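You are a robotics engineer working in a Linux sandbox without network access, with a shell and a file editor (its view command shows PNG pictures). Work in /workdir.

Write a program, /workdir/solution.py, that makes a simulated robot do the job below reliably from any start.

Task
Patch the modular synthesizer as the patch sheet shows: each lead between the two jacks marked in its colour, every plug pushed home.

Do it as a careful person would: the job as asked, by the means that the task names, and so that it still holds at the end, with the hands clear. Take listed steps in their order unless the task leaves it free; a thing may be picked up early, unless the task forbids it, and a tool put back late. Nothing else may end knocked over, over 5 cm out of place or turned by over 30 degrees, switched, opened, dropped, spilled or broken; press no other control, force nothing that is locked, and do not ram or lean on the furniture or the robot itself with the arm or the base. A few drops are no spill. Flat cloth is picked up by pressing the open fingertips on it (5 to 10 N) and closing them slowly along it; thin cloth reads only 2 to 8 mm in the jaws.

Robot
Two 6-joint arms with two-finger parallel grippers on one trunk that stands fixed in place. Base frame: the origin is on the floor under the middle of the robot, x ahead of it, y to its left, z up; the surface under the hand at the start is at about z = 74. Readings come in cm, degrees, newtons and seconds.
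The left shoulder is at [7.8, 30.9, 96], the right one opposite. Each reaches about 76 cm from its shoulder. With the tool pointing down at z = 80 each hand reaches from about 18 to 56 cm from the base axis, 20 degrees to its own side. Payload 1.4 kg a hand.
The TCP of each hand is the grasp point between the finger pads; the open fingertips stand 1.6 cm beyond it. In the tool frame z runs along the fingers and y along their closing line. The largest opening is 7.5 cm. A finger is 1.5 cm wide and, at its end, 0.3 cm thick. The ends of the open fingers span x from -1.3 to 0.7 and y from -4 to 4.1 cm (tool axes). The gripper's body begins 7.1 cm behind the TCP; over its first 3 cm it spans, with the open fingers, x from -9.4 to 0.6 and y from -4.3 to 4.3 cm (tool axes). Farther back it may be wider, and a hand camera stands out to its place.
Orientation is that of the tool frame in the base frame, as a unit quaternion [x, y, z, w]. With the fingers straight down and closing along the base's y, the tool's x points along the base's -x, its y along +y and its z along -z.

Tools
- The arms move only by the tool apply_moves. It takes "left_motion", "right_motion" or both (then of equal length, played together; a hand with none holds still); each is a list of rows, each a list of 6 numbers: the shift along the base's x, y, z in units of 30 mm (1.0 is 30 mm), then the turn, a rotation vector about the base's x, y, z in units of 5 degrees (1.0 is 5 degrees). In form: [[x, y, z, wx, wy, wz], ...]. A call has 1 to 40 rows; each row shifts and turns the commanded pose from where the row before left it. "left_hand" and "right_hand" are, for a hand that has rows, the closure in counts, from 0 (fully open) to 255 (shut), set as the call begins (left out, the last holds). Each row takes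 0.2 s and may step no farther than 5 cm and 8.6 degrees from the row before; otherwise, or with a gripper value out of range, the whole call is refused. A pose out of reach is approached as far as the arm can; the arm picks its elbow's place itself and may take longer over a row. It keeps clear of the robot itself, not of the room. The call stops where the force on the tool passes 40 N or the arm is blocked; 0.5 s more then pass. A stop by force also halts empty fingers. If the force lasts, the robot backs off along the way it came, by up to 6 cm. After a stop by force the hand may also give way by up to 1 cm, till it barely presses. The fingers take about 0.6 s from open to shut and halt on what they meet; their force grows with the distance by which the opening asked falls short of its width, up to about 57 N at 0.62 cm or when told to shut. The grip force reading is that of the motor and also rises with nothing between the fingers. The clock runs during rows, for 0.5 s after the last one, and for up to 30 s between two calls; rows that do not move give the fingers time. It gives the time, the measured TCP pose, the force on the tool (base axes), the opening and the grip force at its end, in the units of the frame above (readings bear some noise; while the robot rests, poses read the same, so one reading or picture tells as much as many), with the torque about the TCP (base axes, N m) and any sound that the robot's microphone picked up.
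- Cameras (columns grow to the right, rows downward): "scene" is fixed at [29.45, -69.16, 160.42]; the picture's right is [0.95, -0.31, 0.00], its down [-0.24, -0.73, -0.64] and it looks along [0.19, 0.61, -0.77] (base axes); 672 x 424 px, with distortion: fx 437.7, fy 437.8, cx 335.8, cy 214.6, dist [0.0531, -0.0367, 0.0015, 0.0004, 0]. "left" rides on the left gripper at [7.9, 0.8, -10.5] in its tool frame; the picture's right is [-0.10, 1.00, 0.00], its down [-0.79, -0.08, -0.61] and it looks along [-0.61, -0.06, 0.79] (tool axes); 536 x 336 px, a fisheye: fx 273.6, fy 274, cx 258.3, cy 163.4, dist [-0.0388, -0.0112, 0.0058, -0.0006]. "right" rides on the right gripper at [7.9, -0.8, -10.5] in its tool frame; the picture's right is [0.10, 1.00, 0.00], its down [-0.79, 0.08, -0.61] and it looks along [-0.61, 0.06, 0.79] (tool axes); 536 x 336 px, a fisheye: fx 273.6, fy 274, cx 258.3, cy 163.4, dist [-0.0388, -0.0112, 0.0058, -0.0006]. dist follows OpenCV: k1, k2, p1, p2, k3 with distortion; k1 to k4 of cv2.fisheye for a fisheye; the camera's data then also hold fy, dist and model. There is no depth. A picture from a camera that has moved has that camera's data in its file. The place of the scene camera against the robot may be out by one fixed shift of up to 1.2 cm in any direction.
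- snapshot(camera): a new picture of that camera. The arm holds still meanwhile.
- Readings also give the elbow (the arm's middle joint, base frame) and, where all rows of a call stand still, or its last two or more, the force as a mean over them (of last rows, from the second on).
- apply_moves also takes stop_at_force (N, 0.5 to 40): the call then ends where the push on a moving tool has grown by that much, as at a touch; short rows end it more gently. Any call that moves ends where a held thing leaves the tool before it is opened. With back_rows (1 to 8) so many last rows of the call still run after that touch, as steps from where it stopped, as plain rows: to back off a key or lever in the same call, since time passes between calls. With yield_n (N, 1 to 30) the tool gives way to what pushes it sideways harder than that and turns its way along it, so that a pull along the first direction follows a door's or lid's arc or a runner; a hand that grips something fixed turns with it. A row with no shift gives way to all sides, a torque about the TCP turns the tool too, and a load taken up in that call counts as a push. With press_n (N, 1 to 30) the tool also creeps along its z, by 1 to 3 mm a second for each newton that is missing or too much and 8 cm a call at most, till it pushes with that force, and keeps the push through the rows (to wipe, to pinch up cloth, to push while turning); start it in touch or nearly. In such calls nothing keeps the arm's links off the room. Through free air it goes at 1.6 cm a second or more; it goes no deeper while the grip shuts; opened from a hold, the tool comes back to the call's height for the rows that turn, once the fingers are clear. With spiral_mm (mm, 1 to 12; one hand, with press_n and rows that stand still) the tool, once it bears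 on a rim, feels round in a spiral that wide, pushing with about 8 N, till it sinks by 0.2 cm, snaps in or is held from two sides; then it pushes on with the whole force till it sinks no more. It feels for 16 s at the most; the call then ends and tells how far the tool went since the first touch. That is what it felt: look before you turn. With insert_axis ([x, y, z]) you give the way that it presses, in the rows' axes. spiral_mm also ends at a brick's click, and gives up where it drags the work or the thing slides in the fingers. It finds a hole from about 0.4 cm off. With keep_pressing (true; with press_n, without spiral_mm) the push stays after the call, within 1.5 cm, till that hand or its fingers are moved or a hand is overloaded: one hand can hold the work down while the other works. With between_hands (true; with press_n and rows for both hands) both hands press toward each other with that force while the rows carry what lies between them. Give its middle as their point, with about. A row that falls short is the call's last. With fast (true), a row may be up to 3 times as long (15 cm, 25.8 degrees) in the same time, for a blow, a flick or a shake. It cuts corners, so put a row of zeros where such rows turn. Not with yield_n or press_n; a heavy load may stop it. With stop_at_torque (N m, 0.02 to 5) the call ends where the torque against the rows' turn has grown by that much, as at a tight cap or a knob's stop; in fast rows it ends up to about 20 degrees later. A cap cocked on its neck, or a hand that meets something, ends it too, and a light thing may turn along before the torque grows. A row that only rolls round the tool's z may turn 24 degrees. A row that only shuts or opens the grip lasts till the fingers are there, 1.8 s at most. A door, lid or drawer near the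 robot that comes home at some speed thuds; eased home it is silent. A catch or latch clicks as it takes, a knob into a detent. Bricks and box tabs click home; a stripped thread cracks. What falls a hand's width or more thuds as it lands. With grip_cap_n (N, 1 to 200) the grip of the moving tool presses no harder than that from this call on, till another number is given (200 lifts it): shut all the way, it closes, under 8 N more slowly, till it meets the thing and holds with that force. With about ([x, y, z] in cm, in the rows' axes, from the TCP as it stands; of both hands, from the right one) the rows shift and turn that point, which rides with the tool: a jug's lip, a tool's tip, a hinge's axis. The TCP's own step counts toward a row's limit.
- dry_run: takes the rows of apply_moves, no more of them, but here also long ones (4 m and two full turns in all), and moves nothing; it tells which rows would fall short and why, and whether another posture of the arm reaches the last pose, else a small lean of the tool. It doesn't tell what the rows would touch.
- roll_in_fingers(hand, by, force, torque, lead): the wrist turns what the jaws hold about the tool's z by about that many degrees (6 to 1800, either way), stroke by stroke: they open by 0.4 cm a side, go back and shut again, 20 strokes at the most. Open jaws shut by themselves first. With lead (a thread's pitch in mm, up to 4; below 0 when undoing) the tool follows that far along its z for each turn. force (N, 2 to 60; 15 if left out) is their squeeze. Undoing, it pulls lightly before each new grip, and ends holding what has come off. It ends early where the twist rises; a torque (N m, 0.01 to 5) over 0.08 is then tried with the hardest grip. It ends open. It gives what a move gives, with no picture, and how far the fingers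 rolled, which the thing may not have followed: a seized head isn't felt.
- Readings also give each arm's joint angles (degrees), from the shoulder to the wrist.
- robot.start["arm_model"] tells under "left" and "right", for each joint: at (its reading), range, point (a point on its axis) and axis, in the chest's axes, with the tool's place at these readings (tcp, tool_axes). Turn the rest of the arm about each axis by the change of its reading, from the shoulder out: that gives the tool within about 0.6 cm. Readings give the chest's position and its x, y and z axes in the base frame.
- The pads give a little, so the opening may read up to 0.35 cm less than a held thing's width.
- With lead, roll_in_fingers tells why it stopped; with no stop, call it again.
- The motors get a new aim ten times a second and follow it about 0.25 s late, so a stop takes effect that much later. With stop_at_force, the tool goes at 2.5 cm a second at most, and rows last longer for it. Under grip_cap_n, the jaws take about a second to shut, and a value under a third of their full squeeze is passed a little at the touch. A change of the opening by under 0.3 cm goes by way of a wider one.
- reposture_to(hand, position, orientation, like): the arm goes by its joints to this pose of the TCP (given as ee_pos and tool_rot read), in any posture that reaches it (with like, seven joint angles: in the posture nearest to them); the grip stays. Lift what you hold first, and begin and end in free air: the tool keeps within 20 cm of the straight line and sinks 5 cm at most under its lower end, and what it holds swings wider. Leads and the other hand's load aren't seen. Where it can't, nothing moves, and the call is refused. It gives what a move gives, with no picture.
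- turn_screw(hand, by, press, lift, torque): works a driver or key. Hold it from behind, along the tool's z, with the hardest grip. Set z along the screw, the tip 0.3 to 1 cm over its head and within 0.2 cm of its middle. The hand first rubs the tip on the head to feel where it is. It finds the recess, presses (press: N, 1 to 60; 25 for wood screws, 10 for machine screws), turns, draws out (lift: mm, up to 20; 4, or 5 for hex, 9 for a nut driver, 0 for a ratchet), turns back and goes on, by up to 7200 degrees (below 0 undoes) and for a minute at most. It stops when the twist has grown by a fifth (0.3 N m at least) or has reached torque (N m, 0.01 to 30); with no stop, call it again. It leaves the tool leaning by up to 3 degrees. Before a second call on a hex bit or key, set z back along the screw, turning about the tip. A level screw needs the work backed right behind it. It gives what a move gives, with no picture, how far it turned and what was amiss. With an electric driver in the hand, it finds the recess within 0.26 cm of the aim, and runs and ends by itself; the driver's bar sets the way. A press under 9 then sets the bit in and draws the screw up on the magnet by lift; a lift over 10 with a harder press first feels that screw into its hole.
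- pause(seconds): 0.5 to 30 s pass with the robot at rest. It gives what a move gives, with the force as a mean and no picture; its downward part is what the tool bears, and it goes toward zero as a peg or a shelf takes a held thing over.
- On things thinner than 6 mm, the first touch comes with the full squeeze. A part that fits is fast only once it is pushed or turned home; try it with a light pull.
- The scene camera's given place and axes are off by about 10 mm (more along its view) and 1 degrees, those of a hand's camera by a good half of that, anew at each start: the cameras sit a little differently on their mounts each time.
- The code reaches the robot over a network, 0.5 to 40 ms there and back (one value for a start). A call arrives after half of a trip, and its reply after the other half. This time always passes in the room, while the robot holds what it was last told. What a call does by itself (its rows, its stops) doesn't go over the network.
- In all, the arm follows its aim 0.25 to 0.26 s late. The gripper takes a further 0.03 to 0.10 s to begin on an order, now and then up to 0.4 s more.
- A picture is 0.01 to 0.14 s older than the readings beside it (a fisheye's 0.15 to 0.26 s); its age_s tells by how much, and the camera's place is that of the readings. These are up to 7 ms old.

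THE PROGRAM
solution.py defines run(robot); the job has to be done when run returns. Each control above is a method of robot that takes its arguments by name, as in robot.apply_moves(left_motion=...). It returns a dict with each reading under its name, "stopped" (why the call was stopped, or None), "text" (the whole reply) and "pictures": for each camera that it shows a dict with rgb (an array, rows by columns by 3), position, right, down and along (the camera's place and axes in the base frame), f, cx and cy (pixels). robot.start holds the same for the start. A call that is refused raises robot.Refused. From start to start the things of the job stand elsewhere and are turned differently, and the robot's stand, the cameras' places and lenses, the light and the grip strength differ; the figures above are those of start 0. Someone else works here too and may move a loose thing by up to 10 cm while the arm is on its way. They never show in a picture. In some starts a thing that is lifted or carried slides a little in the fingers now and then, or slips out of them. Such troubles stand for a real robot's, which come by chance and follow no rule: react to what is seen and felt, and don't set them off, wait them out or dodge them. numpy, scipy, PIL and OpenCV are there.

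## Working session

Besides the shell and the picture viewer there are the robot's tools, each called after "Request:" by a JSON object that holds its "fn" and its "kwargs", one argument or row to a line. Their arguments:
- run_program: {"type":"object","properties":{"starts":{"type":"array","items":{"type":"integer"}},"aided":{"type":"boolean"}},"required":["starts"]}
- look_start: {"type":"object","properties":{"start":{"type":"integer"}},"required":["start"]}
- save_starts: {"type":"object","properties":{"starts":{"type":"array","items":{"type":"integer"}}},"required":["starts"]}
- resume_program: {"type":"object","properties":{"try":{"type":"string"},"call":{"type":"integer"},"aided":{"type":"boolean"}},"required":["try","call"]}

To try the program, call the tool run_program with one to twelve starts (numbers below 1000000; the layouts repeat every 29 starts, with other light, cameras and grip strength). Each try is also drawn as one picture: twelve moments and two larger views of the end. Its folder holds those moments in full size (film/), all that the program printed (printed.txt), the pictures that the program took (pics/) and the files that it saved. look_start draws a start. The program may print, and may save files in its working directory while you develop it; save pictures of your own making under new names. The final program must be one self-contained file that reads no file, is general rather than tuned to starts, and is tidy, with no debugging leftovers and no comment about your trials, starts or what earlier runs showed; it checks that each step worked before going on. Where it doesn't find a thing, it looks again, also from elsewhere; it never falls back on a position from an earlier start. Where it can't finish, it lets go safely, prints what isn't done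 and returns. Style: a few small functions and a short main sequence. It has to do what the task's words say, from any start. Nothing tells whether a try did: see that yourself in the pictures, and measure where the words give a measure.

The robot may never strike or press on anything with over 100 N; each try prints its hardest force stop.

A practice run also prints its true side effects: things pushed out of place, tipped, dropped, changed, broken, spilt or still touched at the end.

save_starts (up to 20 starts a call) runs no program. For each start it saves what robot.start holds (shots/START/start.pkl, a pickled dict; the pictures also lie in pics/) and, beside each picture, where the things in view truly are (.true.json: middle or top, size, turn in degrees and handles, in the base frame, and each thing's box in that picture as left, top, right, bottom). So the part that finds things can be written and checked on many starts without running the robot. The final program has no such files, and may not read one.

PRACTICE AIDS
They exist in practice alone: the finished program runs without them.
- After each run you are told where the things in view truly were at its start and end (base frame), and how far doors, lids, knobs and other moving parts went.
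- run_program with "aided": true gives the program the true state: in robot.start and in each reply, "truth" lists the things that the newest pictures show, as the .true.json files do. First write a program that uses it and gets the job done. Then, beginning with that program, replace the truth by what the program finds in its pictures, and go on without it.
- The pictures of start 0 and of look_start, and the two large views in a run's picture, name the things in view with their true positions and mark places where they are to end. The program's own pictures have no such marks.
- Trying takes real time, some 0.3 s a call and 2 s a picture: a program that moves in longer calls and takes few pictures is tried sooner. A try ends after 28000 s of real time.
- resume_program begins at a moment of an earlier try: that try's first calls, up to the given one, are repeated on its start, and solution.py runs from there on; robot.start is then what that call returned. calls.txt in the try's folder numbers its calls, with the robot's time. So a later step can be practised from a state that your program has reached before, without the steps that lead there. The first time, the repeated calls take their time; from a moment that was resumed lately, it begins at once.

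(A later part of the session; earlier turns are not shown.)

```bash
cd /workdir && cat src/3_plugs.py src/4_arm.py
```

```text
# ---------------------------------------------------------------- the plugs

def plug_pattern(angle, step):
    """Weights that add up to 1 on a barrel lying at this heading, and to less on any other shape."""
    x, y = np.meshgrid(*[np.arange(-3, 3.001, step)] * 2)
    along, across = apply(turn(0, 0, -angle), np.stack([x, y, 0 * x], -1)).transpose(2, 0, 1)[:2]
    across = np.abs(across)
    parts = ((1.0, (np.abs(along) < 1.4) & (across < 0.55)), (0.3, (np.abs(along + 2.3) < 0.5) & (across < 0.2)),
             (-1.0, (np.abs(along) < 2.4) & (np.abs(across - 1.3) < 0.3)), (-0.6, (np.abs(along - 2.5) < 0.5) & (across < 0.8)))
    return sum(weight * part / part.sum() for weight, part in parts).astype(np.float32) / 1.3


def spot_plugs(view, colour, panel, step=0.15):
    """The score and rough pose of the plugs of a colour that lie flat in a view, off the synthesizer."""
    x, y = np.meshgrid(np.arange(-30, 22, step) + panel[0, 3], np.arange(-32, 32, step) + view.eye[1])
    places = np.stack([x, y, 0 * x + MAT + RADIUS], -1)
    flat = cv2.remap(view.tint(colour), view.project(places).astype(np.float32), None, cv2.INTER_LINEAR)
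    eye, ends = apply(inv(panel), view.eye), apply(inv(panel), places)
    crossing = eye + (ends - eye) * (eye[2] / (eye[2] - ends[..., 2:]))
    hidden = (np.abs(crossing[..., 0]) < CASE_HALF_WIDTH + 0.5) & (crossing[..., 1] > -3)
    angles = np.arange(-180, 180, 10)
    scores = np.array([cv2.filter2D(flat, -1, plug_pattern(angle, step)) for angle in angles])
    best, plugs = scores.max(0) * ~hidden * (np.abs(ends[..., 0]) < 56), []
    while best.max() > 0.6 and len(plugs) < 3:
        row, column = np.unravel_index(best.argmax(), best.shape)
        plug = shift(*places[row, column]) @ turn(0, 0, angles[scores[:, row, column].argmax()]) @ shift(-BARREL / 2, 0, 0)
        plugs.append((best.max(), plug))
        dbg("spot", colour, best.max(), places[row, column], heading(plug[:, 0]))  #DBG
        cv2.line(best, *(np.int32((apply(plug, (x, 0, 0)) - places[0, 0])[:2] / step).tolist() for x in (-1.5, 4.5)), 0, round(2.4 / step))
    return plugs


def barrel_outline(view, plug):
    """Points of the barrel (plug axes) that make its outline in a view, and the outline's direction."""
    eye = apply(inv(plug), view.eye)
    facing, limb = np.arctan2(eye[2], eye[1]), np.arccos(min(RADIUS / norm(eye[1:]), 1))
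    rear = 2 * np.pi - limb if eye[0] < 0 else -limb
    parts = [np.linspace(start, end, count + 2)[1:-1] for start, end, count in (
        ((0, -limb), (BARREL, -limb), 9), ((BARREL, -limb), (BARREL, limb), 13),
        ((BARREL, limb), (0, limb), 9), ((0, limb), (0, rear), 15))]
    parts = [np.c_[x, RADIUS * np.cos(facing + angle), RADIUS * np.sin(facing + angle)] for x, angle in map(np.transpose, parts)]
    return np.vstack(parts), np.vstack([np.gradient(part, axis=0) for part in parts])


def centre_plug(view, tint, plug, reach):
    """Shift a plug across the line of sight, by up to the reach, onto the best patch of its colour."""
    outline = view.project(apply(plug, barrel_outline(view, plug)[0]))
    middle = apply(plug, (BARREL / 2, 0, 0))
    pixel, size = view.project(middle), view.focal[0] / norm(middle - view.eye)
    half, reach = int(np.abs(outline - pixel).max() + 0.6 * size), int(reach * size) + 1
    inside = cv2.fillConvexPoly(np.zeros((2 * half + 1,) * 2, np.uint8), cv2.convexHull(np.int32(outline - pixel + half + 0.5)), 1)
    gap = cv2.distanceTransform(1 - inside, cv2.DIST_L2, 3)
    around = (gap > 1) & (gap < 0.4 * size)
    patch = cv2.getRectSubPix(tint, (2 * (half + reach) + 1,) * 2, pixel.tolist())
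    score = cv2.matchTemplate(patch, np.float32(inside / inside.sum() - around / around.sum()), cv2.TM_CCORR)
    score -= 0.1 * ((np.indices(score.shape) - reach) ** 2).sum(0) / reach ** 2
    found = pixel + np.array(np.unravel_index(score.argmax(), score.shape))[::-1] - reach
    return shift(*view.eye + view.rays(found) * norm(middle - view.eye) - middle) @ plug, score.max()


def behind_fingers(view, points, tool, opening):
    """Which points the fingers hide in a view."""
    rays = points[:, None] + np.linspace(0, 0.5, 40)[:, None] * (view.eye - points[:, None])
    x, y, z = np.moveaxis(apply(inv(tool), rays), -1, 0)
    within = np.abs(np.abs(y) - opening / 2 - 0.3) < 0.3 + 0.15 * ramp(norm(rays - points[:, None], axis=2), 0, 1)
    return (within & (x < 0.85) & (z < 1.75) & (z < x + 2.2)).any(1)


def fit_plug(view, colour, expected, doubt, reach, tilts=(0,), hidden=lambda points: False):
    """Fit a plug's pose to its outline. Gives the share of the outline that fits, the pose and its covariance."""
    image, tint = view.rgb - 0.7 * view.rgb.mean(2, keepdims=True), view.tint(colour, slack=4)
    guesses = [centre_plug(view, tint, expected @ turn(0, tilt, 0), reach) for tilt in tilts]
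    plug, score = guesses[np.argmax([score - 0.005 * abs(tilt) for (_, score), tilt in zip(guesses, tilts)])]
    for reach in (4, 3, 2, 1.5):
        points, along = barrel_outline(view, plug)
        pixels = view.project(apply(plug, points))
        normals = normals_of(view.project(apply(plug, points + 0.01 * along)) - pixels)
        normals *= np.sign(((pixels - pixels.mean(0)) * normals).sum())
        edges, contrast = find_edges(image, pixels, normals, reach, tint)
        boot = view.project(apply(plug, np.linspace((-0.3, 0, 0), (BOOT - 0.5, 0, 0), 12)))
        size = view.focal[0] / norm(plug[:3, 3] - view.eye)
        free = (points[:, 0] > 0) | (norm(pixels[:, None] - boot, axis=2).min(1) > 0.45 * size)
        length = ramp(norm(view.project(apply(plug, points + along)) - pixels, axis=1), 0, 2) * free * (1 - hidden(apply(plug, points)))
        weight = ramp(contrast, 2, 8) * np.sqrt(length) * 4 / reach
        plug, covariance = adjust(plug, lambda pose: weight * view.gaps(apply(pose, points), edges, normals), expected, doubt)
    good = (contrast > 5) & (np.abs(view.gaps(apply(plug, points), edges, normals)) < 1.2)
    view.fit = (view.project(apply(plug, points)), edges, weight, view.gaps(apply(plug, points), edges, normals), score)  #DBG
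    return length[good].sum() / (length.sum() + 1) * (score > 0.2), plug, covariance
# ---------------------------------------------------------------- the arms

class Arm:
    """One arm, steered by its joints so that their friction can be allowed for.

    Its errors are an offset of each joint's reading and a shift of its base. The sight of the panel tells them.
    """

    def __init__(self, robot, side):
        self.robot, self.side, start = robot, side, robot.start
        model, chest = start["arm_model"][side], frame(np.transpose(start["chest axes"]), start["chest position"])
        self.zero, self.limits, points, axes = (np.array(model[key], float)[JOINTS] for key in ("at", "range", "point", "axis"))
        self.points, self.axes = apply(chest, points), axes / norm(axes, axis=1, keepdims=True) @ chest[:3, :3].T
        self.home = chest @ frame(Rotation.from_matrix(np.transpose(model["tool_axes"])).as_matrix(), model["tcp"])
        self.outward = 1 if side == "left" else -1
        self.errors, self.doubt = np.zeros(9), spread(2, 1.5, 1.5, 2.5, 3.5, 2.5, 1.5, 1.5, 0.6)
        self.read(start)
        self.aim, self.drag, self.bias = self.joints, DRAG, np.zeros(6)
        self.snapped, self.picked_at = False, None
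        self.pictures = [start["pictures"][side]]
        axes = Rotation.from_matrix(np.transpose([self.pictures[0][key] for key in ("right", "down", "along")]))
        self.mount = inv(self.pose) @ frame(axes.as_matrix(), self.pictures[0]["position"])

    @property
    def pose(self):
        return self.chain(self.joints, self.errors)[0]

    def read(self, reply):
        self.joints, self.width = np.array(reply[self.side + "_joint angles"], float)[JOINTS], reply[self.side + "_width"]
        self.force = np.array(reply[self.side + "_wrist_force"])  #DBG

    def chain(self, joints, errors=np.zeros(9)):
        """The tool's pose, and the joints' axes and a point on each, at these readings."""
        link, axes, points = shift(*errors[6:]), [], []
        for axis, point, angle in zip(self.axes, self.points, np.radians(joints + errors[:6] - self.zero)):
            axes.append(link[:3, :3] @ axis)
            points.append(apply(link, point))
            rotation = cv2.Rodrigues(axis * angle)[0]
            link = link @ frame(rotation, point - rotation @ point)
        return link @ self.home, np.array(axes), np.array(points)

    def correct(self, pose, doubt):
        """Learn the errors from where the tool is seen to be (a Kalman filter). False if that is not credible."""
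        errors, prior = self.errors, self.doubt + spread(*[0.12] * 6, 0.02, 0.02, 0.02)
        for _ in range(3):
            miss, slope = linearise(lambda errors: difference(self.chain(self.joints, errors)[0], pose), errors)
            miss = miss + slope @ (self.errors - errors)
            trust = inv(slope @ prior @ slope.T + doubt + spread(0.1, 0.1, 0.1, 0.3, 0.3, 0.3))
            errors = self.errors - prior @ slope.T @ trust @ miss
        dbg("  errors", self.side, errors, "miss", miss, "chi", miss @ trust @ miss)  #DBG
        if miss @ trust @ miss > 60:
            return False
        self.errors, self.doubt = errors, prior - prior @ slope.T @ trust @ slope @ prior
        return True

    def solve(self, pose, margin=1.5):
        """The joint readings that come nearest to a pose."""
        joints = np.array([heading(pose[:3, 3] - self.points[0]) * self.axes[0, 2], 30, 70, 40, 90, 0])
        for _ in range(30):
            tool, axes, points = self.chain(joints, self.errors)
            miss = np.r_[pose[:3, 3] - tool[:3, 3], 20 * np.radians(rotation_vector(pose @ inv(tool)))]
            if norm(miss) < 0.003:
                break
            jacobian = np.c_[np.cross(axes, tool[:3, 3] - points), 20 * axes].T
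            step = np.degrees(np.linalg.solve(jacobian.T @ jacobian + np.eye(6), jacobian.T @ miss))
            joints = self.within(joints + step * min(1, 25 / np.abs(step).max()), margin)
        return joints

    def within(self, joints, margin=0.5):
        return np.clip(joints, self.limits[:, 0] + margin, self.limits[:, 1] - margin)

    def reaches(self, *poses):
        return all(norm(difference(self.chain(self.solve(pose, 5), self.errors)[0], pose)) < 0.05 for pose in poses)

    def rows(self, start, end, pace):
        """Rows that turn the joints evenly from one aim to another, by at most the pace (cm) each."""
        count = 1
        while True:
            poses = [self.chain(joints)[0] for joints in np.linspace(start, end, count + 1)]
            rows = np.array([np.r_[(after - before)[:3, 3] / 3, rotation_vector(after @ inv(before)) / 5]
                             for before, after in zip(poses, poses[1:])])
            excess = max(norm(rows[:, :3], axis=1).max(), norm(rows[:, 3:], axis=1).max()) * 3 / pace
            if excess <= 1:
                return rows.tolist()
            count = int(np.ceil(count * excess))

    def send(self, rows, aim, opening=None):
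        """Play rows that end at an aim, and let the arm come to rest."""
        hand = {} if opening is None else {self.side + "_hand": int(np.clip(round(255 - opening * 34.2), 0, 255))}
        rows = rows + [[0] * 6] * 2
        for first in range(0, len(rows), 40):
            reply = self.robot.apply_moves(**{self.side + "_motion": rows[first:first + 40]}, **hand)
            self.read(reply)
            self.snapped |= "snap" in reply["text"]
            if reply["stopped"] or "out of reach" in reply["text"]:
                self.aim = self.joints
                raise Stopped(f"the {self.side} arm stopped short")
        self.aim = aim

    def aim_at(self, joints, pace=1.5):
        self.send(self.rows(self.aim, self.within(joints), pace), self.within(joints))

    def renew_aim(self):
        """Give the aim outright, since a stop leaves it only roughly known. For free air."""
        pose = self.chain(self.aim)[0]
        self.read(self.robot.reposture_to(hand=self.side, position=pose[:3, 3].tolist(),
                                          orientation=Rotation.from_matrix(pose[:3, :3]).as_quat().tolist()))

    def move(self, *poses, pace=3.5, opening=None, touch=None):
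        """Go through the poses, aiming each joint beyond its goal by as much as it will trail.

        A move that may end in a touch goes its last leg at that pace. The others teach how much the joints trail.
        """
        rows, aim, goal = [], self.aim, self.joints
        for pose in poses:
            start, goal = goal, self.solve(pose)
            way = np.sign(goal - start) * (np.abs(goal - start) > 0.06)
            lag = np.where(way == 0, aim - start, self.bias + way * self.drag)
            if np.abs(start + lag - aim).max() > 0.2:
                rows, aim = rows + self.rows(aim, self.within(start + lag), 4.5), self.within(start + lag)
            rows, aim = rows + self.rows(aim, self.within(goal + lag), pose is poses[-1] and touch or pace), self.within(goal + lag)
        self.send(rows, aim, opening)
        if not touch:
            surprise = np.clip(goal - self.joints, -0.5, 0.5) * (np.abs(goal - start) > 0.3) / max(pace - 1.5, 1)
            self.bias, self.drag = self.bias + 0.2 * surprise, self.drag + 0.1 * way * surprise
        dbg("  move", self.side, len(rows), self.pose[:3, 3], "err", (self.pose - poses[-1])[:3, 3], rotation_vector(self.pose @ inv(poses[-1])), "dq", goal - start, "qerr", self.joints - goal, "F", self.force, "w", self.width, step=(self.side, pace, goal - start, aim - self.joints, self.joints - goal, touch))  #DBG

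    def trim(self, point, line):
        """Bring a point of the tool onto the x axis of a frame by two wrist joints, which do not stick as the others do."""
        for _ in range(5):
            tool, axes, points = self.chain(self.joints, self.errors)
            miss = apply(inv(line) @ tool, point)[1:]
            dbg("  trim", miss, (self.aim - self.joints)[3:5])  #DBG
            if norm(miss) < 0.08:
                return
            step = np.zeros(6)
            step[3:5] = -np.degrees(np.linalg.solve((np.cross(axes, apply(tool, point) - points)[3:5] @ line[:3, 1:3]).T, miss))
            slack = np.maximum(0.6 * self.drag - np.sign(step) * (self.aim - self.joints - self.bias), 0)
            self.aim_at(self.aim + (np.abs(step) > 0.1) * (np.clip(step, -3, 3) + np.sign(step) * slack))

    def press(self, pose, point, force):
        """Aim as far beyond a pose as makes a force at a point."""
        goal = self.solve(pose)
        _, axes, points = self.chain(goal, self.errors)
        spring = np.degrees(np.cross(axes, (point - points) / 100) @ force / STIFFNESS)
        self.aim_at(goal + self.bias + self.drag * np.clip(2 * (goal - self.joints), -1, 1) + spring)

    def grip(self, opening):
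        self.send([[0] * 6] * 2, self.aim, opening)

    def holds_plug(self):
        return 1.0 < self.width < 1.6

    def snapshot(self):
        return self.robot.snapshot(camera=self.side)["pictures"][self.side]
```

```bash
cd /workdir && cat src/5_bench.py src/6_fetch.py
```

```text
# ---------------------------------------------------------------- the bench

def hand_points(opening):
    """Points on the hull of the hand and its camera (tool axes)."""
    corners = [(0.7, 1.6), (-0.4, 1.6), (-1.8, 0), (-4, -2.2), (-6, -3.7), (-9.4, -4.5), (-9.4, -18), (0.7, -18), (0.7, -7), (0.7, 1.6)]
    x, z = np.vstack([np.linspace(start, end, 8) for start, end in zip(corners, corners[1:])]).T
    y = np.where(z < -4.4, 4.3, opening / 2 + np.interp(z, [-4, -2, 0, 1.6], [1.97, 1.1, 0.52, 0.3]))
    camera = list(product((7, 10), (-2.5, 2.5), (-13, -10)))
    return np.vstack([np.c_[x, side * y, z] for side in (-1, -0.5, 0, 0.5, 1)] + [camera])


class Bench:
    """The two arms and the synthesizer between them. Only one arm is over the table's middle at a time."""

    def __init__(self, robot):
        self.left, self.right = self.arms = Arm(robot, "left"), Arm(robot, "right")
        self.busy, self.panel, self.level = self.right, None, None
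        self.places, self.plugged = {}, {}

    def park(self, arm):
        arm.move(tool_at((25, 52 * arm.outward, 100), 5, 25 * arm.outward), pace=4.5)

    def take(self, arm):
        if arm is not self.busy:
            self.park(self.busy)
        self.busy = arm
        return arm

    def set_panel(self, seen, tcp):
        """Fix where the panel stands, from how it looks from a hand whose place is read better than its tilt."""
        level = seen @ inv(board_at((0, 0, 0), PANEL_SLOPE, 0))
        turned = turn(0, 0, heading(level[:, 0]))
        x, y, _ = tcp - apply(turned @ inv(level), tcp)
        self.level = shift(x, y, 0) @ turned
        self.panel = self.level @ board_at((0, 0, PANEL_HEIGHT), PANEL_SLOPE, 0)
        dbg("panel", self.panel[:3, 3], heading(self.level[:, 0]), panel=self.panel)  #DBG

    def locate(self, arm, view, search):
        """Correct an arm and its view by the panel. The view's panel is where that then seems to be, or None."""
        count, seen, doubt = (0, None, None) if self.panel is None else PANEL.fit(view, self.panel, 3 if search else 1.5)
        if search and count < 18:
            count, seen, doubt = PANEL.search(view)
        dbg("  marks", count)  #DBG
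        view.panel = None
        if count < (18 if search else 10):
            return view
        if self.panel is None:
            self.set_panel(seen, arm.pose[:3, 3])
        hand = inv(seen) @ arm.pose
        _, slope = linearise(lambda change: difference(inv(nudge(change)) @ hand, hand), np.zeros(6))
        if not arm.correct(self.panel @ hand, slope @ doubt @ slope.T):
            if not search or count < 24:
                return view
            self.set_panel(seen, arm.pose[:3, 3])
        view.pose, view.panel = arm.pose @ arm.mount, arm.pose @ inv(hand)
        return view

    def look(self, arm, search=False):
        return self.locate(arm, View(arm.snapshot(), arm.pose @ arm.mount), search)

    def look_at(self, ahead, aside):
        """Look down at a place on the table, given from the middle of the panel's lower row, with a hand that can."""
        for pitch, arm in product((10, 15, 20, 25, 30), (self.busy, *self.arms)):
            pose = tool_at(apply(self.level, (ahead - 23 * np.tan(np.radians(pitch + 18)), aside, 99)), pitch)
            if arm.reaches(pose):
                self.take(arm).move(pose, opening=7.5)
                return self.look(arm, search=True)
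        return None

    def clearance(self, tool, opening, plugs=True):
        """How far the hand is from the robot's own base plate, the case, its knobs and (if asked) the plugs in its panel."""
        points = apply(tool, hand_points(opening))
        (x, y, z), ahead = apply(inv(self.panel), points).T, apply(inv(self.level), points)[:, 0]
        boxes = [(points[:, 0] - 16.5, points[:, 2] - 87),
                 (np.abs(x) - CASE_HALF_WIDTH, z - 0.3, -3 - ahead, ahead - 18),
                 (np.abs(x) - 16, z - 1.6, -z, np.abs(y - 11.9) - 1.3),
                 (np.abs(x) - 17, z - 5, -z, np.abs(y - 2.3) - 3.3)]
        return min(np.max(box, axis=0).min() for box in boxes[:3 + plugs])

    def aside(self, pose):
        """How far to the left of the panel's middle something is."""
        return apply(inv(self.level), pose[:3, 3])[1]


def survey(bench, arm):
    """Find the camera's true place on a hand, and the panel from there."""
    middle = 12 if bench.panel is None else bench.panel[1, 3]
    for x, aside, pitch in ((28, 0, 10), (22, 14, 5), (33, 4, 15), (20, 6, 5), (30, 26, 10), (26, 36, 10)):
        y = arm.outward * (max(arm.outward * middle, -2) + aside)
        bench.take(arm).move(tool_at((x, y, 99), pitch), opening=7.5)
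        arm.pictures.append(arm.snapshot())
        mount = fit_mount(arm.pictures, arm.mount)
        if mount is not None:
            arm.mount = mount
            if bench.locate(arm, View(arm.pictures[-1], arm.pose @ mount), search=True).panel is not None:
                return
    raise Trouble(f"the {arm.side} hand does not find the panel")


def read_patch(bench):
    """Read the sheet that stands behind the synthesizer."""
    arm = bench.take(bench.left)
    for ahead, aside, pitch in ((7, 3, 48), (5, 10, 52), (10, 14, 55), (8, -6, 55), (3, 20, 42), (12, 6, 42)):
        pose = tool_at(apply(bench.level, (ahead, aside, 107)), pitch)
        if arm.reaches(pose):
            arm.move(pose)
            patch = read_sheet(View(arm.snapshot(), arm.pose @ arm.mount))
            if patch:
                return patch
    raise Trouble("the patch sheet cannot be read")


def find_leads(bench):
    """Note where the plugs of each colour lie on the mats beside the synthesizer."""
    views = [bench.look_at(9, 32 * side) for side in (-1, 1)]
    for view in views: dbg("lookout", "all", bench.busy.side, 0, v=view)  #DBG
    for colour in HUES:
        spots = [spot for view in views if view for spot in spot_plugs(view, colour, bench.panel) if spot[0] > 0.8]
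        if spots:
            bench.places[colour] = pair_of(bench, spots)
    dbg("places", {colour: [apply(inv(bench.level), plug[:3, 3])[:2].round().tolist() for plug in plugs] for colour, plugs in bench.places.items()})  #DBG


def pair_of(bench, spots):
    """The best of some spotted plugs, with any nearly as good beside it. The inner one comes first."""
    top, best = max(spots, key=lambda spot: spot[0])
    return sorted((plug for score, plug in spots if score > top - 0.1 and distance(plug, best) < 6), key=lambda plug: abs(bench.aside(plug)))


# ---------------------------------------------------------------- fetching a plug

def grasp_pose(pitch):
    """The tool on a lying plug, with the fingertips just on the ground beside it."""
    reach = 1.6 * np.cos(np.radians(pitch)) + 0.7 * np.sin(np.radians(abs(pitch)))
    return tool_at(((42 - pitch) / 40, 0, reach - RADIUS - 0.1), pitch)


PICK_PITCH, PICK_OPENING, LOOSE, CAGE = 48, 3.2, 2.4, 1.9
CARRY_GRASP, PUSH_GRASP = shift(0, 0, 0.2) @ grasp_pose(PICK_PITCH), shift(0.7, 0, 0.1) @ grasp_pose(66)
ROLLS = sorted(range(-20, 21, 5), key=abs)


def approach(pitch, roll, yaw=0):
    """The poses by which the hand comes down on a lying plug (plug axes): two to look from, and two to land by."""
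    about = shift(BARREL / 2, 0, 0) @ turn(roll, 0, 0) @ turn(0, 0, yaw) @ shift(-BARREL / 2, 0, 0)
    grasp = shift(0, 0, abs(roll) / 60) @ grasp_pose(pitch)
    looks = tool_at((-pitch / 8, 0, 10), 0.63 * pitch), tool_at((-pitch / 24, 0, 5.5), 0.83 * pitch)
    return [about @ pose for pose in (*looks, shift(0, 0, 1.8) @ grasp, grasp)]


def lying(plug):
    return shift(*plug[:3, 3]) @ turn(0, 0, heading(plug[:, 0]))


def socket(panel, jack, roll):
    """The frame at the mouth of a jack, its x pointing in."""
    return panel @ shift(*JACKS[jack]) @ turn(0, 0, 90) @ turn(0, 90, 0) @ turn(roll, 0, 0)


def seated(mouth, depth, lean=0):
    """The pose of a plug whose tip is so deep in a jack."""
    return mouth @ shift(depth, 0, 0) @ turn(0, -lean, 0) @ shift(-TIP, 0, 0)


def find_plug(bench, colour, tried):
    """Look for a loose plug of a colour, first where its lead lay. Gives the view and the plug's rough pose."""
    places, found = bench.places.get(colour, []), []
    side = np.sign(bench.aside(places[0])) if places else 1
    for ahead, aside in ((9, 32), (0, 24), (-6, 0), (8, 46), (-10, 20), (0, -26), (12, -36)):
        view = bench.look_at(ahead, aside * side)
        spots = [(score + 0.08 * any(distance(plug, place) < 12 for place in places), plug)
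                 for score, plug in (spot_plugs(view, colour, bench.panel) if view else [])
                 if sum(distance(plug, place) < 2.5 for place in tried) < 3]
        dbg("lookout", colour, bench.busy.side, len(spots), v=view)  #DBG
        if any(score > 0.92 for score, _ in spots):
            found = [(1, view, pair_of(bench, spots)[0])]
            break
        found += [(score, view, plug) for score, plug in spots if score > 0.7]
    if not found:
        return None, None
    _, view, plug = max(found, key=lambda spot: spot[0])
    share, fitted, _ = fit_plug(view, colour, plug, spread(0.7, 0.7, 0.05, 0.5, 0.5, 8), 0.5)
    return view, lying(fitted) if share > 0.6 else plug


def can_pick(bench, arm, plug, poses):
    return (all(bench.clearance(plug @ pose, PICK_OPENING) > 0.3 for pose in poses)
            and arm.reaches(plug @ poses[-1], plug @ poses[0]))


def roll_at(bench, arm, jack):
    """The least roll about a jack's axis with which an arm can put a plug in; None if there is none."""
    steps = ((1, grasp_pose(PICK_PITCH - 2)), (-7, grasp_pose(PICK_PITCH - 2)), (3, PUSH_GRASP))
    return next((roll for roll in range(0, -61 * arm.outward, -5 * arm.outward)
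                 if arm.reaches(*(seated(socket(bench.panel, jack, roll), depth) @ grasp for depth, grasp in steps))), None)


def plan(bench, plug, routes):
    """The route (arm, jack, roll) that suits a plug as it lies, and the roll to pick it up with; or None."""
    picks = {arm: next((roll for roll in ROLLS if can_pick(bench, arm, plug, approach(PICK_PITCH, roll))), None)
             for arm in {arm for arm, _, _ in routes}}
    options = [(abs(roll) + 2 * abs(picks[arm]) + 8 * distance(plug, socket(bench.panel, jack, 0)) + 4 * (arm is not bench.busy),
                (arm, jack, roll), picks[arm]) for arm, jack, roll in routes if picks[arm] is not None]
    dbg("plan", apply(inv(bench.level), plug[:3, 3]), heading(plug[:, 0]), [(round(cost), arm.side, int(jack), roll, pick) for cost, (arm, jack, roll), pick in options])  #DBG
    return min(options, key=lambda option: option[0])[1:] if options else None


def pick(bench, arm, colour, plug, poses):
    """Come down on a plug by sight and grasp it."""
    arm.move(shift(0, 0, 9) @ plug @ poses[0], plug @ poses[0], opening=PICK_OPENING)
    doubt = spread(1.5, 1.5, 0.6, 0.5, 3, 8)
    for reach, onward, touch in ((2, poses[1:2], None), (1, poses[2:], 0.5)):
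        view = bench.look(arm)
        share, plug, doubt = fit_plug(view, colour, plug, doubt + spread(0.15, 0.15, 0.15, 0.3, 0.5, 0.5), reach)
        dbg("plug", share, plug[:3, 3], difference(plug, lying(plug))[3:], heading(plug[:, 0]), v=view, plug=plug, tool=arm.pose, colour=colour)  #DBG
        if share < 0.55:
            raise Trouble(f"the {colour} plug is not where it was")
        arm.move(*(lying(plug) @ pose for pose in onward), pace=2, touch=touch)
    grasp_plug(arm, colour)


def grasp_plug(arm, colour):
    arm.picked_at = arm.pose
    arm.grip(0)
    if not arm.holds_plug():
        raise Trouble(f"the fingers missed the {colour} plug")


def lay_down(arm, tool):
    """Carry the held plug to a pose of the tool on the ground, and let it go between the fingers."""
    height = max(arm.pose[2, 3], tool[2, 3] + min(2 + distance(tool, arm.pose) / 2, 14))
    arm.move(at_height(arm.pose, height), at_height(tool, height), shift(0, 0, 1.5) @ tool, tool, pace=2, touch=0.5)
    arm.grip(CAGE)


def free_spots(bench, view, colour, plug):
    """Places on a plug's mat to lay it, best first: near it, and clear of the other leads."""
    others = np.max([view.tint(other) for other in HUES if other != colour], axis=0)
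    footprint = np.mgrid[-6:7:0.5, -2.5:2.6:0.5, :1].reshape(3, -1).T
    side = bench.aside(bench.places.get(colour, [plug])[0])
    spots = [shift(*place[:3, 3]) @ frame(bench.level[:3, :3]) @ shift(-back, 0, 0) for places in bench.places.values()
             for place in places for back in (1, 4, 8) if bench.aside(place) * side > 0]
    return sorted(spots, key=lambda spot: distance(spot, plug) + 200 * sample(others, view.project(apply(spot, footprint))).mean())


def lay_better(bench, view, colour, plug, routes):
    """Take an awkward plug from above and lay it so that it can be fetched. Gives its route if it is then in the hand."""
    goals = ((spot, plan(bench, spot, routes)) for spot in free_spots(bench, view, colour, plug))
    spot, (route, pick_roll) = next((goal for goal in goals if goal[1]), (None, (None, None)))
    if spot is None:
        raise Trouble(f"there is no place to fetch the {colour} plug from")
    grasps = [(arm, approach(pitch, roll, yaw)) for arm in sorted(bench.arms, key=lambda arm: arm is not route[0])
              for yaw, roll, pitch in product((0, 180), (0, 10, -10, 20, -20, 30, -30), (20, 0, -15))]
    for twist, (arm, poses) in product((0, 35, -35, 70, -70), grasps):
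        goal = spot @ turn(0, 0, twist)
        if can_pick(bench, arm, plug, poses) and can_pick(bench, arm, goal, poses[-1:]):
            break
    else:
        raise Trouble(f"no hand gets at the {colour} plug")
    dbg("relay", arm.side, twist, spot[:3, 3], heading(spot[:, 0]), "grasp", rotation_vector(poses[-1] @ inv(tool_at((0, 0, 0), 0))))  #DBG
    pick(bench, bench.take(arm), colour, plug, poses)
    lay_down(arm, goal @ poses[-1])
    if arm is not route[0] or twist:
        back_off(bench, arm)
        return None
    dbg("laid", v=bench.look(arm))  #DBG
    arm.move(*straight(goal @ poses[-1], spot @ approach(PICK_PITCH, pick_roll)[-1], 4), pace=1, touch=1)
    dbg("caged", v=bench.look(arm))  #DBG
    grasp_plug(arm, colour)
    return route


def fetch(bench, view, colour, plug, routes):
    """Get a plug into a hand that can put it in a jack. Gives its route, or None if it has only been moved."""
    choice = plan(bench, plug, routes)
    if choice is None:
        return lay_better(bench, view, colour, plug, routes)
    route, pick_roll = choice
    pick(bench, bench.take(route[0]), colour, plug, approach(PICK_PITCH, pick_roll))
    return route


def back_off(bench, arm):
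    """Draw a hand back into free air, and steady its aim there."""
    away = shift(*6 * bench.panel[:3, 2]) @ arm.pose
    arm.move(away, at_height(away, max(away[2, 3], 95)), pace=2, touch=2.5)
    arm.renew_aim()
```

```bash
cd /workdir && cat src/7_job.py; cat x5.py; cat src/dbg.py; cat show.py
```

```text
# ---------------------------------------------------------------- plugging in

def watch_plug(bench, arm, colour, jack, roll, held):
    """See how the plug sits in the hand and where the jack's mouth is; what is hidden is taken to be as it was."""
    if not arm.holds_plug():
        raise Trouble(f"the {colour} plug has slipped out")
    view = bench.look(arm)
    share, plug, _ = fit_plug(view, colour, arm.pose @ inv(CARRY_GRASP), spread(0.5, 0.05, 0.3, 0.5, 8, 0.7), 0.6, range(-16, 17, 4),
                              lambda points: behind_fingers(view, points, arm.pose, arm.width))
    held, mouth = inv(arm.pose) @ plug if share > 0.6 else held, socket(bench.panel if view.panel is None else view.panel, jack, roll)
    grasp = inv(plug) @ arm.pose  #DBG
    dbg("held", share, view.panel is not None, arm.width, grasp[:3, 3], np.degrees(np.arcsin(grasp[0, [2, 1]])), "tip", apply(inv(mouth) @ arm.pose @ held, (TIP, 0, 0)), v=view, tool=arm.pose, plug=plug, colour=colour, width=arm.width)  #DBG
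    return held, mouth


def insert(bench, colour, arm, jack, roll):
    """Carry the plug over and guide its tip into the jack as far as it goes lightly. Gives the jack's mouth and the depth."""
    held, mouth, lifted = inv(CARRY_GRASP), socket(bench.panel, jack, roll), shift(0, 0, 5) @ arm.pose
    arm.move(lifted, shift(-4, 0, 0) @ at_height(lifted, 94) @ turn(0, 10, 0),
             *(seated(mouth, depth) @ CARRY_GRASP for depth in (-8, -5)), pace=2.5)
    held, mouth = watch_plug(bench, arm, colour, jack, roll, held)
    for probe in ((0, 0), (0, 0), (0, 0.3), (0, -0.3), (0.3, 0), (-0.3, 0)):
        lean = next((lean for lean in range(0, 13, 2) if bench.clearance(seated(mouth, 1.4, lean) @ inv(held), LOOSE, False) > 0.3), None)
        dbg("try", probe, lean)  #DBG
        if lean is None:
            raise Trouble(f"the {colour} plug sits badly in the hand")
        arm.move(seated(mouth @ shift(0, *probe), -1, lean) @ inv(held), pace=1.5)
        held, mouth = watch_plug(bench, arm, colour, jack, roll, held)
        arm.trim(apply(held, (TIP, 0, 0)), mouth @ shift(0, *probe))
        for aim in (1.8, 2.5):
            depth = apply(inv(mouth) @ arm.pose @ held, (TIP, 0, 0))[0]
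            arm.move(shift(*(aim - depth) * mouth[:3, 0]) @ arm.pose, touch=0.8)
            held, mouth = watch_plug(bench, arm, colour, jack, roll, held)
            depth, *off = apply(inv(mouth) @ arm.pose @ held, (TIP, 0, 0))
            if depth < aim - 0.35:
                break
        if depth > 0.55 and norm(np.subtract(off, probe)) < 0.35:
            return mouth, np.clip(depth, 1.1, 2)
        arm.move(shift(*-1.5 * mouth[:3, 0]) @ arm.pose, touch=1.5)
    raise Trouble(f"the {colour} plug does not find its jack")


def push(bench, arm, colour, mouth, depth):
    """Take a plug that stands in its jack more from behind, so that the hand clears the knobs, and push it."""
    arm.move(seated(mouth, depth) @ PUSH_GRASP, pace=1.5)
    view = bench.look(arm)  #DBG
    dbg("regrip", difference(arm.pose @ inv(PUSH_GRASP), seated(mouth, depth)), "variant", len(bench.plugged) % 2, v=view, tool=arm.pose, colour=colour)  #DBG
    arm.grip(0)
    if not arm.holds_plug():
        raise Trouble(f"the {colour} plug did not stay in its jack")
    start, inward = arm.pose, mouth[:3, 0]
    for force in (12, 16, 20, 24, 28):
        gone = (arm.pose - start)[:3, 3] @ inward
        base = shift(*gone * inward) @ start if len(bench.plugged) % 2 else arm.pose
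        arm.press(shift(*0.6 * inward) @ base, mouth[:3, 3], force * inward)
        dbg("push", force, arm.snapped, difference(arm.pose @ inv(PUSH_GRASP), seated(mouth, depth)), arm.force, arm.width)  #DBG
        if arm.snapped:
            return


def release(arm):
    arm.aim_at(arm.joints, pace=3)
    arm.grip(LOOSE)


def push_home(bench, arm, colour, mouth, depth):
    """Push a plug, with a fresh grip each time, until it is heard to snap in. Gives whether it did."""
    arm.picked_at = None
    release(arm)
    for _ in range(4):
        if arm.snapped:
            break
        try:
            push(bench, arm, colour, mouth, depth)
            release(arm)
        except Stopped:
            arm.grip(LOOSE)
            back_off(bench, arm)
        depth = 1.9
    plug = arm.pose @ inv(PUSH_GRASP)
    arm.move(plug @ shift(-2, 0, 2) @ PUSH_GRASP, seated(mouth, -10) @ shift(0, 0, 4) @ PUSH_GRASP, pace=2.5)
    return arm.snapped


# ---------------------------------------------------------------- the job

def recover(bench):
    """After a step has failed, lay back any plug that is in the hand, and draw the hand away."""
    arm = bench.busy
    if arm.holds_plug() and arm.picked_at is not None:
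        with suppress(Trouble, arm.robot.Refused):
            back_off(bench, arm)
            lay_down(arm, shift(0, 0, 0.3) @ arm.picked_at)
    arm.picked_at = None
    for _ in range(3):
        with suppress(Trouble, arm.robot.Refused):
            arm.grip(PICK_OPENING)
            back_off(bench, arm)
            return


def patch_lead(bench, colour, jacks):
    """Plug in both ends of a lead. Whenever a step fails, begin again from what is seen."""
    routes = [(arm, jack, roll_at(bench, arm, jack)) for arm in bench.arms for jack in jacks]
    tried = []
    for _ in range(8):
        routes = [(arm, jack, roll) for arm, jack, roll in routes if roll is not None and jack not in bench.plugged]
        if not routes:
            return
        try:
            view, plug = find_plug(bench, colour, tried)
            if plug is None:
                dbg("TROUBLE not seen", colour)  #DBG
                return
            tried.append(plug)
            route = fetch(bench, view, colour, plug, routes)
            if route:
                arm, jack, _ = route
                arm.snapped = False
                bench.plugged[jack] = push_home(bench, arm, colour, *insert(bench, colour, *route))
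                dbg("HOME" if bench.plugged[jack] else "TROUBLE no snap", colour, jack)  #DBG
        except Trouble as trouble:
            print(trouble)
            dbg("TROUBLE", trouble)  #DBG
            recover(bench)


def run(robot):
    bench = Bench(robot)
    survey(bench, bench.left)
    patch = read_patch(bench)
    dbg("patch", patch)  #DBG
    survey(bench, bench.right)
    find_leads(bench)
    inner = {colour: abs(bench.aside(places[0])) for colour, places in bench.places.items()}
    for colour in sorted(patch, key=lambda colour: (JACKS[patch[colour], 1].min(), inner.get(colour, 99))):
        patch_lead(bench, colour, patch[colour])
    for ahead, aside in ((6, 14), (6, 0), (6, -14), (14, 8), (14, -8)): dbg("final", v=bench.look_at(ahead, aside))  #DBG
    bench.park(bench.busy)
    print(sum(bench.plugged.values()), "plugs are home")

def run(robot):
    bench = Bench(robot)
    survey(bench, bench.left)
    find = bench.look_at(9, 32)
    colour, jack = "yellow", 4
    plug = pair_of(bench, spot_plugs(find, colour, bench.panel))[0]
    arm = bench.left
    routes = [(arm, jack, roll_at(bench, arm, jack))]
    _, _, roll = fetch(bench, find, colour, plug, routes)
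    held, mouth, lifted = inv(CARRY_GRASP), socket(bench.panel, jack, roll), shift(0, 0, 5) @ arm.pose
    arm.move(lifted, shift(-4, 0, 0) @ at_height(lifted, 94) @ turn(0, 10, 0), *(seated(mouth, depth) @ CARRY_GRASP for depth in (-8, -5)), pace=2.5)
    held, mouth = watch_plug(bench, arm, colour, jack, roll, held)
    tip = lambda: apply(inv(mouth) @ arm.pose @ held, (TIP, 0, 0))
    for trial, (probe, method) in enumerate(product(((0.55, 0), (0, -0.55), (-0.4, 0.4)), ("trim", "circle", "builtin"))):
        arm.move(seated(mouth @ shift(0, *probe), -1) @ inv(held), pace=1.5)
        held, mouth = watch_plug(bench, arm, colour, jack, roll, held)
        arm.trim(apply(held, (TIP, 0, 0)), mouth @ shift(0, *probe))
        arm.move(shift(*(1.8 - tip()[0]) * mouth[:3, 0]) @ arm.pose, touch=0.8)
        dbg("X start", method, probe, tip(), arm.force)
        try:
            if tip()[0] > 0.55:
                pass
            elif method == "trim":
                for _ in range(6):
                    tool, axes, points = arm.chain(arm.joints, arm.errors)
                    step = np.zeros(6); miss = tip()[1:]; miss = miss / norm(miss) * max(norm(miss), 0.4)
                    step[3:5] = -np.degrees(np.linalg.solve((np.cross(axes, apply(tool @ held, (TIP, 0, 0)) - points)[3:5] @ mouth[:3, 1:3]).T, miss))
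                    arm.aim_at(arm.aim + 1.3 * step)
                    dbg("X   step", tip(), (arm.aim - arm.joints))
                    if tip()[0] > 0.5: break
            elif method == "circle":
                goal = arm.solve(shift(*mouth[:3, :3] @ ((0.8, 0, 0) - tip())) @ arm.pose)
                _, axes, points = arm.chain(goal, arm.errors)
                spring = lambda f: np.degrees(np.cross(axes, (mouth[:3, 3] - points) / 100) @ mouth[:3, :3] @ f / STIFFNESS)
                for k in range(8):
                    rows, aim = [], arm.aim
                    for a in np.arange(1, 9) / 8:
                        f = 1 + 0.4 * (k + a)
                        to = goal + arm.bias + spring(np.array([4, f * np.cos(a * 6.283), f * np.sin(a * 6.283)]))
                        rows, aim = rows + arm.rows(aim, to, 4), to
                    arm.send(rows, aim)
                    dbg("X   turn", f, tip(), (arm.aim - arm.joints))
                    if tip()[0] > 0.5: break
            else:
                arm.aim_at(arm.joints + arm.bias)
                r = robot.apply_moves(left_motion=[[0] * 6] * 3, press_n=6, spiral_mm=8, insert_axis=mouth[:3, 0].tolist())
                arm.read(r); dbg("X   builtin", tip(), r["clock"])
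                arm.aim = arm.joints; arm.renew_aim(); dbg("X   renewed", tip())
            held, mouth = watch_plug(bench, arm, colour, jack, roll, held)
            dbg("X end", method, tip())
            arm.move(shift(*(-3.5 - tip()[0]) * mouth[:3, 0]) @ arm.pose, touch=1.5)
        except (Stopped, robot.Refused) as e:
            dbg("X stopped", e); back_off(bench, arm)


# ---- development logging and replay
import pickle as _pk, time as _tm, glob as _gl, os as _os, traceback as _tb
_LOG = []; _OUT = [None]; _N = [0]; _REC = []
REPLAY = eval(_os.environ.get('REPLAY', 'None'))
def dbg(*a, **keep):
    f = lambda x: np.array2string(np.asarray(x), precision=2, suppress_small=True, max_line_width=200) if isinstance(x, np.ndarray) else ('%.2f' % x if isinstance(x, (float, np.floating)) else str(x))
    print('[%d]' % _N[0], *map(f, a), file=_OUT[0], flush=True)
    if keep:
        _LOG.append((a[0], _N[0], {k: (dict(pose=v.pose, call=v.pic.get('call', 0), cam=v.pic.get('cam')) if isinstance(v, View) else v) for k, v in keep.items()}))
_vi = View.__init__
def _vinit(self, picture, *a, **k):
    _vi(self, picture, *a, **k); self.pic = picture
View.__init__ = _vinit
def _slim(r):
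    return {**r, 'pictures': {c: {**p, 'rgb': cv2.imencode('.png', np.asarray(p['rgb'], np.uint8))[1]} for c, p in r['pictures'].items()}}
def _full(r):
    return {**r, 'pictures': {c: {**p, 'rgb': cv2.imdecode(p['rgb'], 1)} for c, p in r['pictures'].items()}}
def load_run(d):
    return _pk.load(open(d + '/log.pkl', 'rb')), _pk.load(open(d + '/rec.pkl', 'rb'))
def view_of(rec, v):
    return View(_full(rec[v['call']][2])['pictures'][v['cam']], v['pose'])
class EndOfReplay(BaseException): pass
class _Rec:
    def __init__(s, r):
        s._r = r; s._old = _pk.load(open(REPLAY[0] + '/rec.pkl', 'rb'))[:REPLAY[1] + 1] if REPLAY else []
        s.start = _full(s._old[0][2]) if REPLAY else r.start; s.Refused = r.Refused if r else ValueError
        for c, p in s.start['pictures'].items(): p.update(call=0, cam=c)
        _REC.append(('start', {}, _slim(s.start))); s._warned = False
    def __getattr__(s, k):
        def call(**kw):
            _N[0] += 1
            if _N[0] < len(s._old):
                ok, okw, r = s._old[_N[0]]; r = _full(r)
                same = ok == k and okw.keys() == kw.keys() and all(np.shape(okw[x]) == np.shape(kw[x]) and (okw[x] == kw[x] or np.allclose(okw[x], kw[x], atol=.02)) for x in kw)
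                if not same and not s._warned: dbg('  !! REPLAY DIVERGES', k, ok); s._warned = True
                if ok != k: raise EndOfReplay()
            elif s._r is None: raise EndOfReplay()
            else: r = getattr(s._r, k)(**kw)
            for c, p in r['pictures'].items(): p.update(call=_N[0], cam=c)
            _REC.append((k, kw, _slim(r)))
            extra = [l for l in r['text'].split('\n') if not l.startswith(('left_', 'right_', 'clock', 'chest', 'left joints', 'right joints', 'taken', 'stops so far'))]
            if extra or r.get('stopped'): dbg('  !!', k, r.get('stopped'), extra)
            if r.get('truth'): _LOG.append(('truth', _N[0], r['truth']))
            return r
        return call
if 'run' in globals():
    _run = run
    def run(robot):
        _OUT[0] = open('dbg.txt', 'w'); t = _tm.time()
        try: _run(_Rec(robot))
        finally:
            print('real time %.0f s, cpu %.0f s' % (_tm.time() - t, _tm.process_time())); _pk.dump(_LOG, open('log.pkl', 'wb')); _pk.dump(_REC, open('rec.pkl', 'wb'))
"""show.py dir from to [colour] [exclude regex]"""
import pickle,sys,re
d=sys.argv[1]; a,b=int(sys.argv[2]),int(sys.argv[3]); name=sys.argv[4] if len(sys.argv)>4 else None; ex=sys.argv[5] if len(sys.argv)>5 else 'XXX'
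T={}
try:
    for l in pickle.load(open(d+'/log.pkl','rb')):
        if l[0]=='truth' and name: T[l[1]]=[(*t['centre'],round(t['yaw']+90),t['tilt']) for t in l[2] if t['name']==name+' plug']
except Exception as e: print(e)
last=None
for line in open(d+'/dbg.txt'):
    n=int(line[1:line.index(']')]) if line[0]=='[' else -1
    if not a<=n<=b or "None ['stops so far" in line: continue
    if ' dq ' in line: line=line[:line.index(' dq ')]+line[line.index(' F '):]
    if not re.search(ex,line): print(re.sub(r'\s+',' ',line.rstrip()).replace('[ ','[')[:200])
    if n in T and T[n]!=last: print('    TRUE',T[n]); last=T[n]
```

```bash
cd /workdir
ls runs | tail -12; for d in runs/020*; do echo $d; grep -E "X (start|end|stopped)|X   turn" $d/dbg.txt | cut -c1-110 | grep -A10 "start circle" | grep -vE "builtin|trim"; done | head -120
```

```text
017_start4
017_start5
018_start2
019_start29
019_start30
019_start32
019_start33
019_start34
019_start39
020_start10
020_start4
020_start5
runs/020_start10
[31] X start circle (0.55, 0) [1.1  0.22 0.16] [-13.8   8.    0. ]
[32] X end circle [ 0.89 -0.1   0.01]
[68] X start circle (0, -0.55) [-0.07  0.14 -0.74] [-14.2   9.6   2.1]
[69] X   turn 1.40 [ 0.1   0.03 -0.42] [-1.23  2.53 -1.25 -0.4   3.79 -0.48]
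[70] X   turn 1.80 [ 0.01  0.11 -0.48] [-1.19  4.22 -4.47  1.66  4.39 -0.52]
[71] X   turn 2.20 [ 0.06  0.11 -0.5 ] [-1.24  3.7  -3.29  1.42  4.59 -0.55]
[72] X   turn 2.60 [ 0.08  0.04 -0.4 ] [-1.19  2.58 -0.71  0.48  4.89 -0.48]
[73] X   turn 3.00 [1.7  0.01 0.11] [-0.84  2.16 -1.73  3.84  3.48 -0.52]
[74] X end circle [ 1.57 -0.01 -0.05]
[104] X start circle (-0.4, 0.4) [ 0.07 -0.64  0.56] [-5.4  3.3  4.1]
[105] X   turn 1.40 [ 0.06 -0.22  0.34] [-0.71  1.61  1.69 -1.69  3.73 -0.14]
[106] X   turn 1.80 [ 0.06 -0.21  0.3 ] [-0.77  2.9  -0.72  0.27  4.03 -0.17]
[107] X   turn 2.20 [ 0.08 -0.14  0.25] [-0.82  1.68  1.86 -1.07  4.22 -0.2 ]
[108] X   turn 2.60 [ 0.07 -0.12  0.24] [-0.87  2.36  0.75 -0.01  4.42 -0.24]
[109] X   turn 3.00 [ 0.09 -0.06  0.2 ] [-0.93  2.44  0.73  0.35  4.62 -0.27]
[110] X   turn 3.40 [ 0.1  -0.05  0.26] [-0.88  2.53  0.82  0.7   4.92 -0.3 ]
[111] X   turn 3.80 [1.04 0.25 0.01] [-0.93  1.61  0.9   1.86  4.41 -0.34]
[112] X end circle [ 0.91 -0.04 -0.05]
runs/020_start4
[24] X start circle (0.55, 0) [0.17 0.44 0.29] [-10.    3.8   4.9]
[25] X   turn 1.40 [0.16 0.5  0.24] [-0.29  1.77 -0.4  -2.92  2.45  0.25]
[26] X   turn 1.80 [0.14 0.49 0.27] [-0.39  1.79 -0.25 -2.81  2.81  0.21]
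[27] X   turn 2.20 [0.15 0.53 0.29] [-0.48  1.82 -0.2  -2.6   3.07  0.17]
[28] X   turn 2.60 [0.12 0.55 0.25] [-0.58  1.84 -0.15 -2.49  3.44  0.13]
[29] X   turn 3.00 [0.12 0.59 0.16] [-0.68  1.76 -0.1  -2.37  3.8  -0.  ]
[30] X   turn 3.40 [0.13 0.56 0.23] [-0.77  1.78  0.05 -2.16  4.17 -0.04]
[31] X   turn 3.80 [0.14 0.59 0.24] [-0.87  1.8   0.1  -1.95  4.43 -0.18]
[32] X   turn 4.20 [ 0.93  0.32 -0.09] [-0.97  0.73  0.05 -0.44  5.19 -0.22]
[33] X end circle [0.92 0.04 0.01]
--
[66] X start circle (0, -0.55) [ 0.26 -0.21 -0.26] [-8.2  3.7  5.3]
[67] X   turn 1.40 [ 0.24 -0.07 -0.11] [-0.94  1.35 -0.46 -2.8   2.83 -0.28]
[68] X   turn 1.80 [0.51 0.19 0.13] [-0.74  1.27 -0.31 -2.3   2.69 -0.32]
[69] X end circle [ 0.15 -0.1  -0.19]
runs/020_start5
[29] X start circle (0.55, 0) [0.08 0.51 0.16] [-11.1   1.9   6.1]
[30] X   turn 1.40 [0.05 0.54 0.22] [-0.23  1.93 -0.53 -3.05  2.44  0.35]
[31] X   turn 1.80 [0.06 0.57 0.12] [-0.33  1.85 -0.49 -2.96  2.81  0.31]
[32] X   turn 2.20 [0.03 0.57 0.15] [-0.44  1.87 -0.35 -2.87  3.18  0.28]
[33] X   turn 2.60 [0.04 0.61 0.16] [-0.54  1.9  -0.31 -2.67  3.45  0.35]
[34] X   turn 3.00 [0.04 0.55 0.11] [-0.75  1.82 -0.16 -2.58  3.82  0.22]
[35] X   turn 3.40 [0.04 0.52 0.17] [-0.86  1.84 -0.02 -2.39  4.19  0.19]
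[36] X   turn 3.80 [0.13 0.31 0.01] [-1.06  1.56  0.12 -2.1   4.96  0.16]
[37] X   turn 4.20 [0.9  0.19 0.  ] [-1.27  0.88  0.07 -0.51  4.93  0.12]
[38] X end circle [ 0.86  0.02 -0.03]
--
[68] X start circle (0, -0.55) [ 0.07  0.01 -0.35] [-10.2   1.8   5.1]
[69] X   turn 1.40 [ 0.11  0.11 -0.32] [-0.95  1.51 -0.82 -2.93  2.48 -0.39]
[70] X   turn 1.80 [0.88 0.09 0.15] [-0.85  0.83 -0.08 -1.65  2.35 -0.42]
[71] X end circle [ 0.84 -0.    0.  ]
[101] X start circle (-0.4, 0.4) [ 0.25 -0.38  0.56] [-12.5   2.    3.1]
[102] X   turn 1.40 [ 0.21 -0.28  0.44] [-0.96  1.08  1.03 -3.24  2.66 -0.4 ]
[103] X   turn 1.80 [ 0.21 -0.25  0.38] [-1.06  1.1   0.97 -3.06  3.03 -0.43]
[104] X   turn 2.20 [0.51 0.13 0.15] [-0.97  1.02  0.31 -2.37  2.9  -0.46]
[105] X end circle [0.33 0.01 0.01]
```

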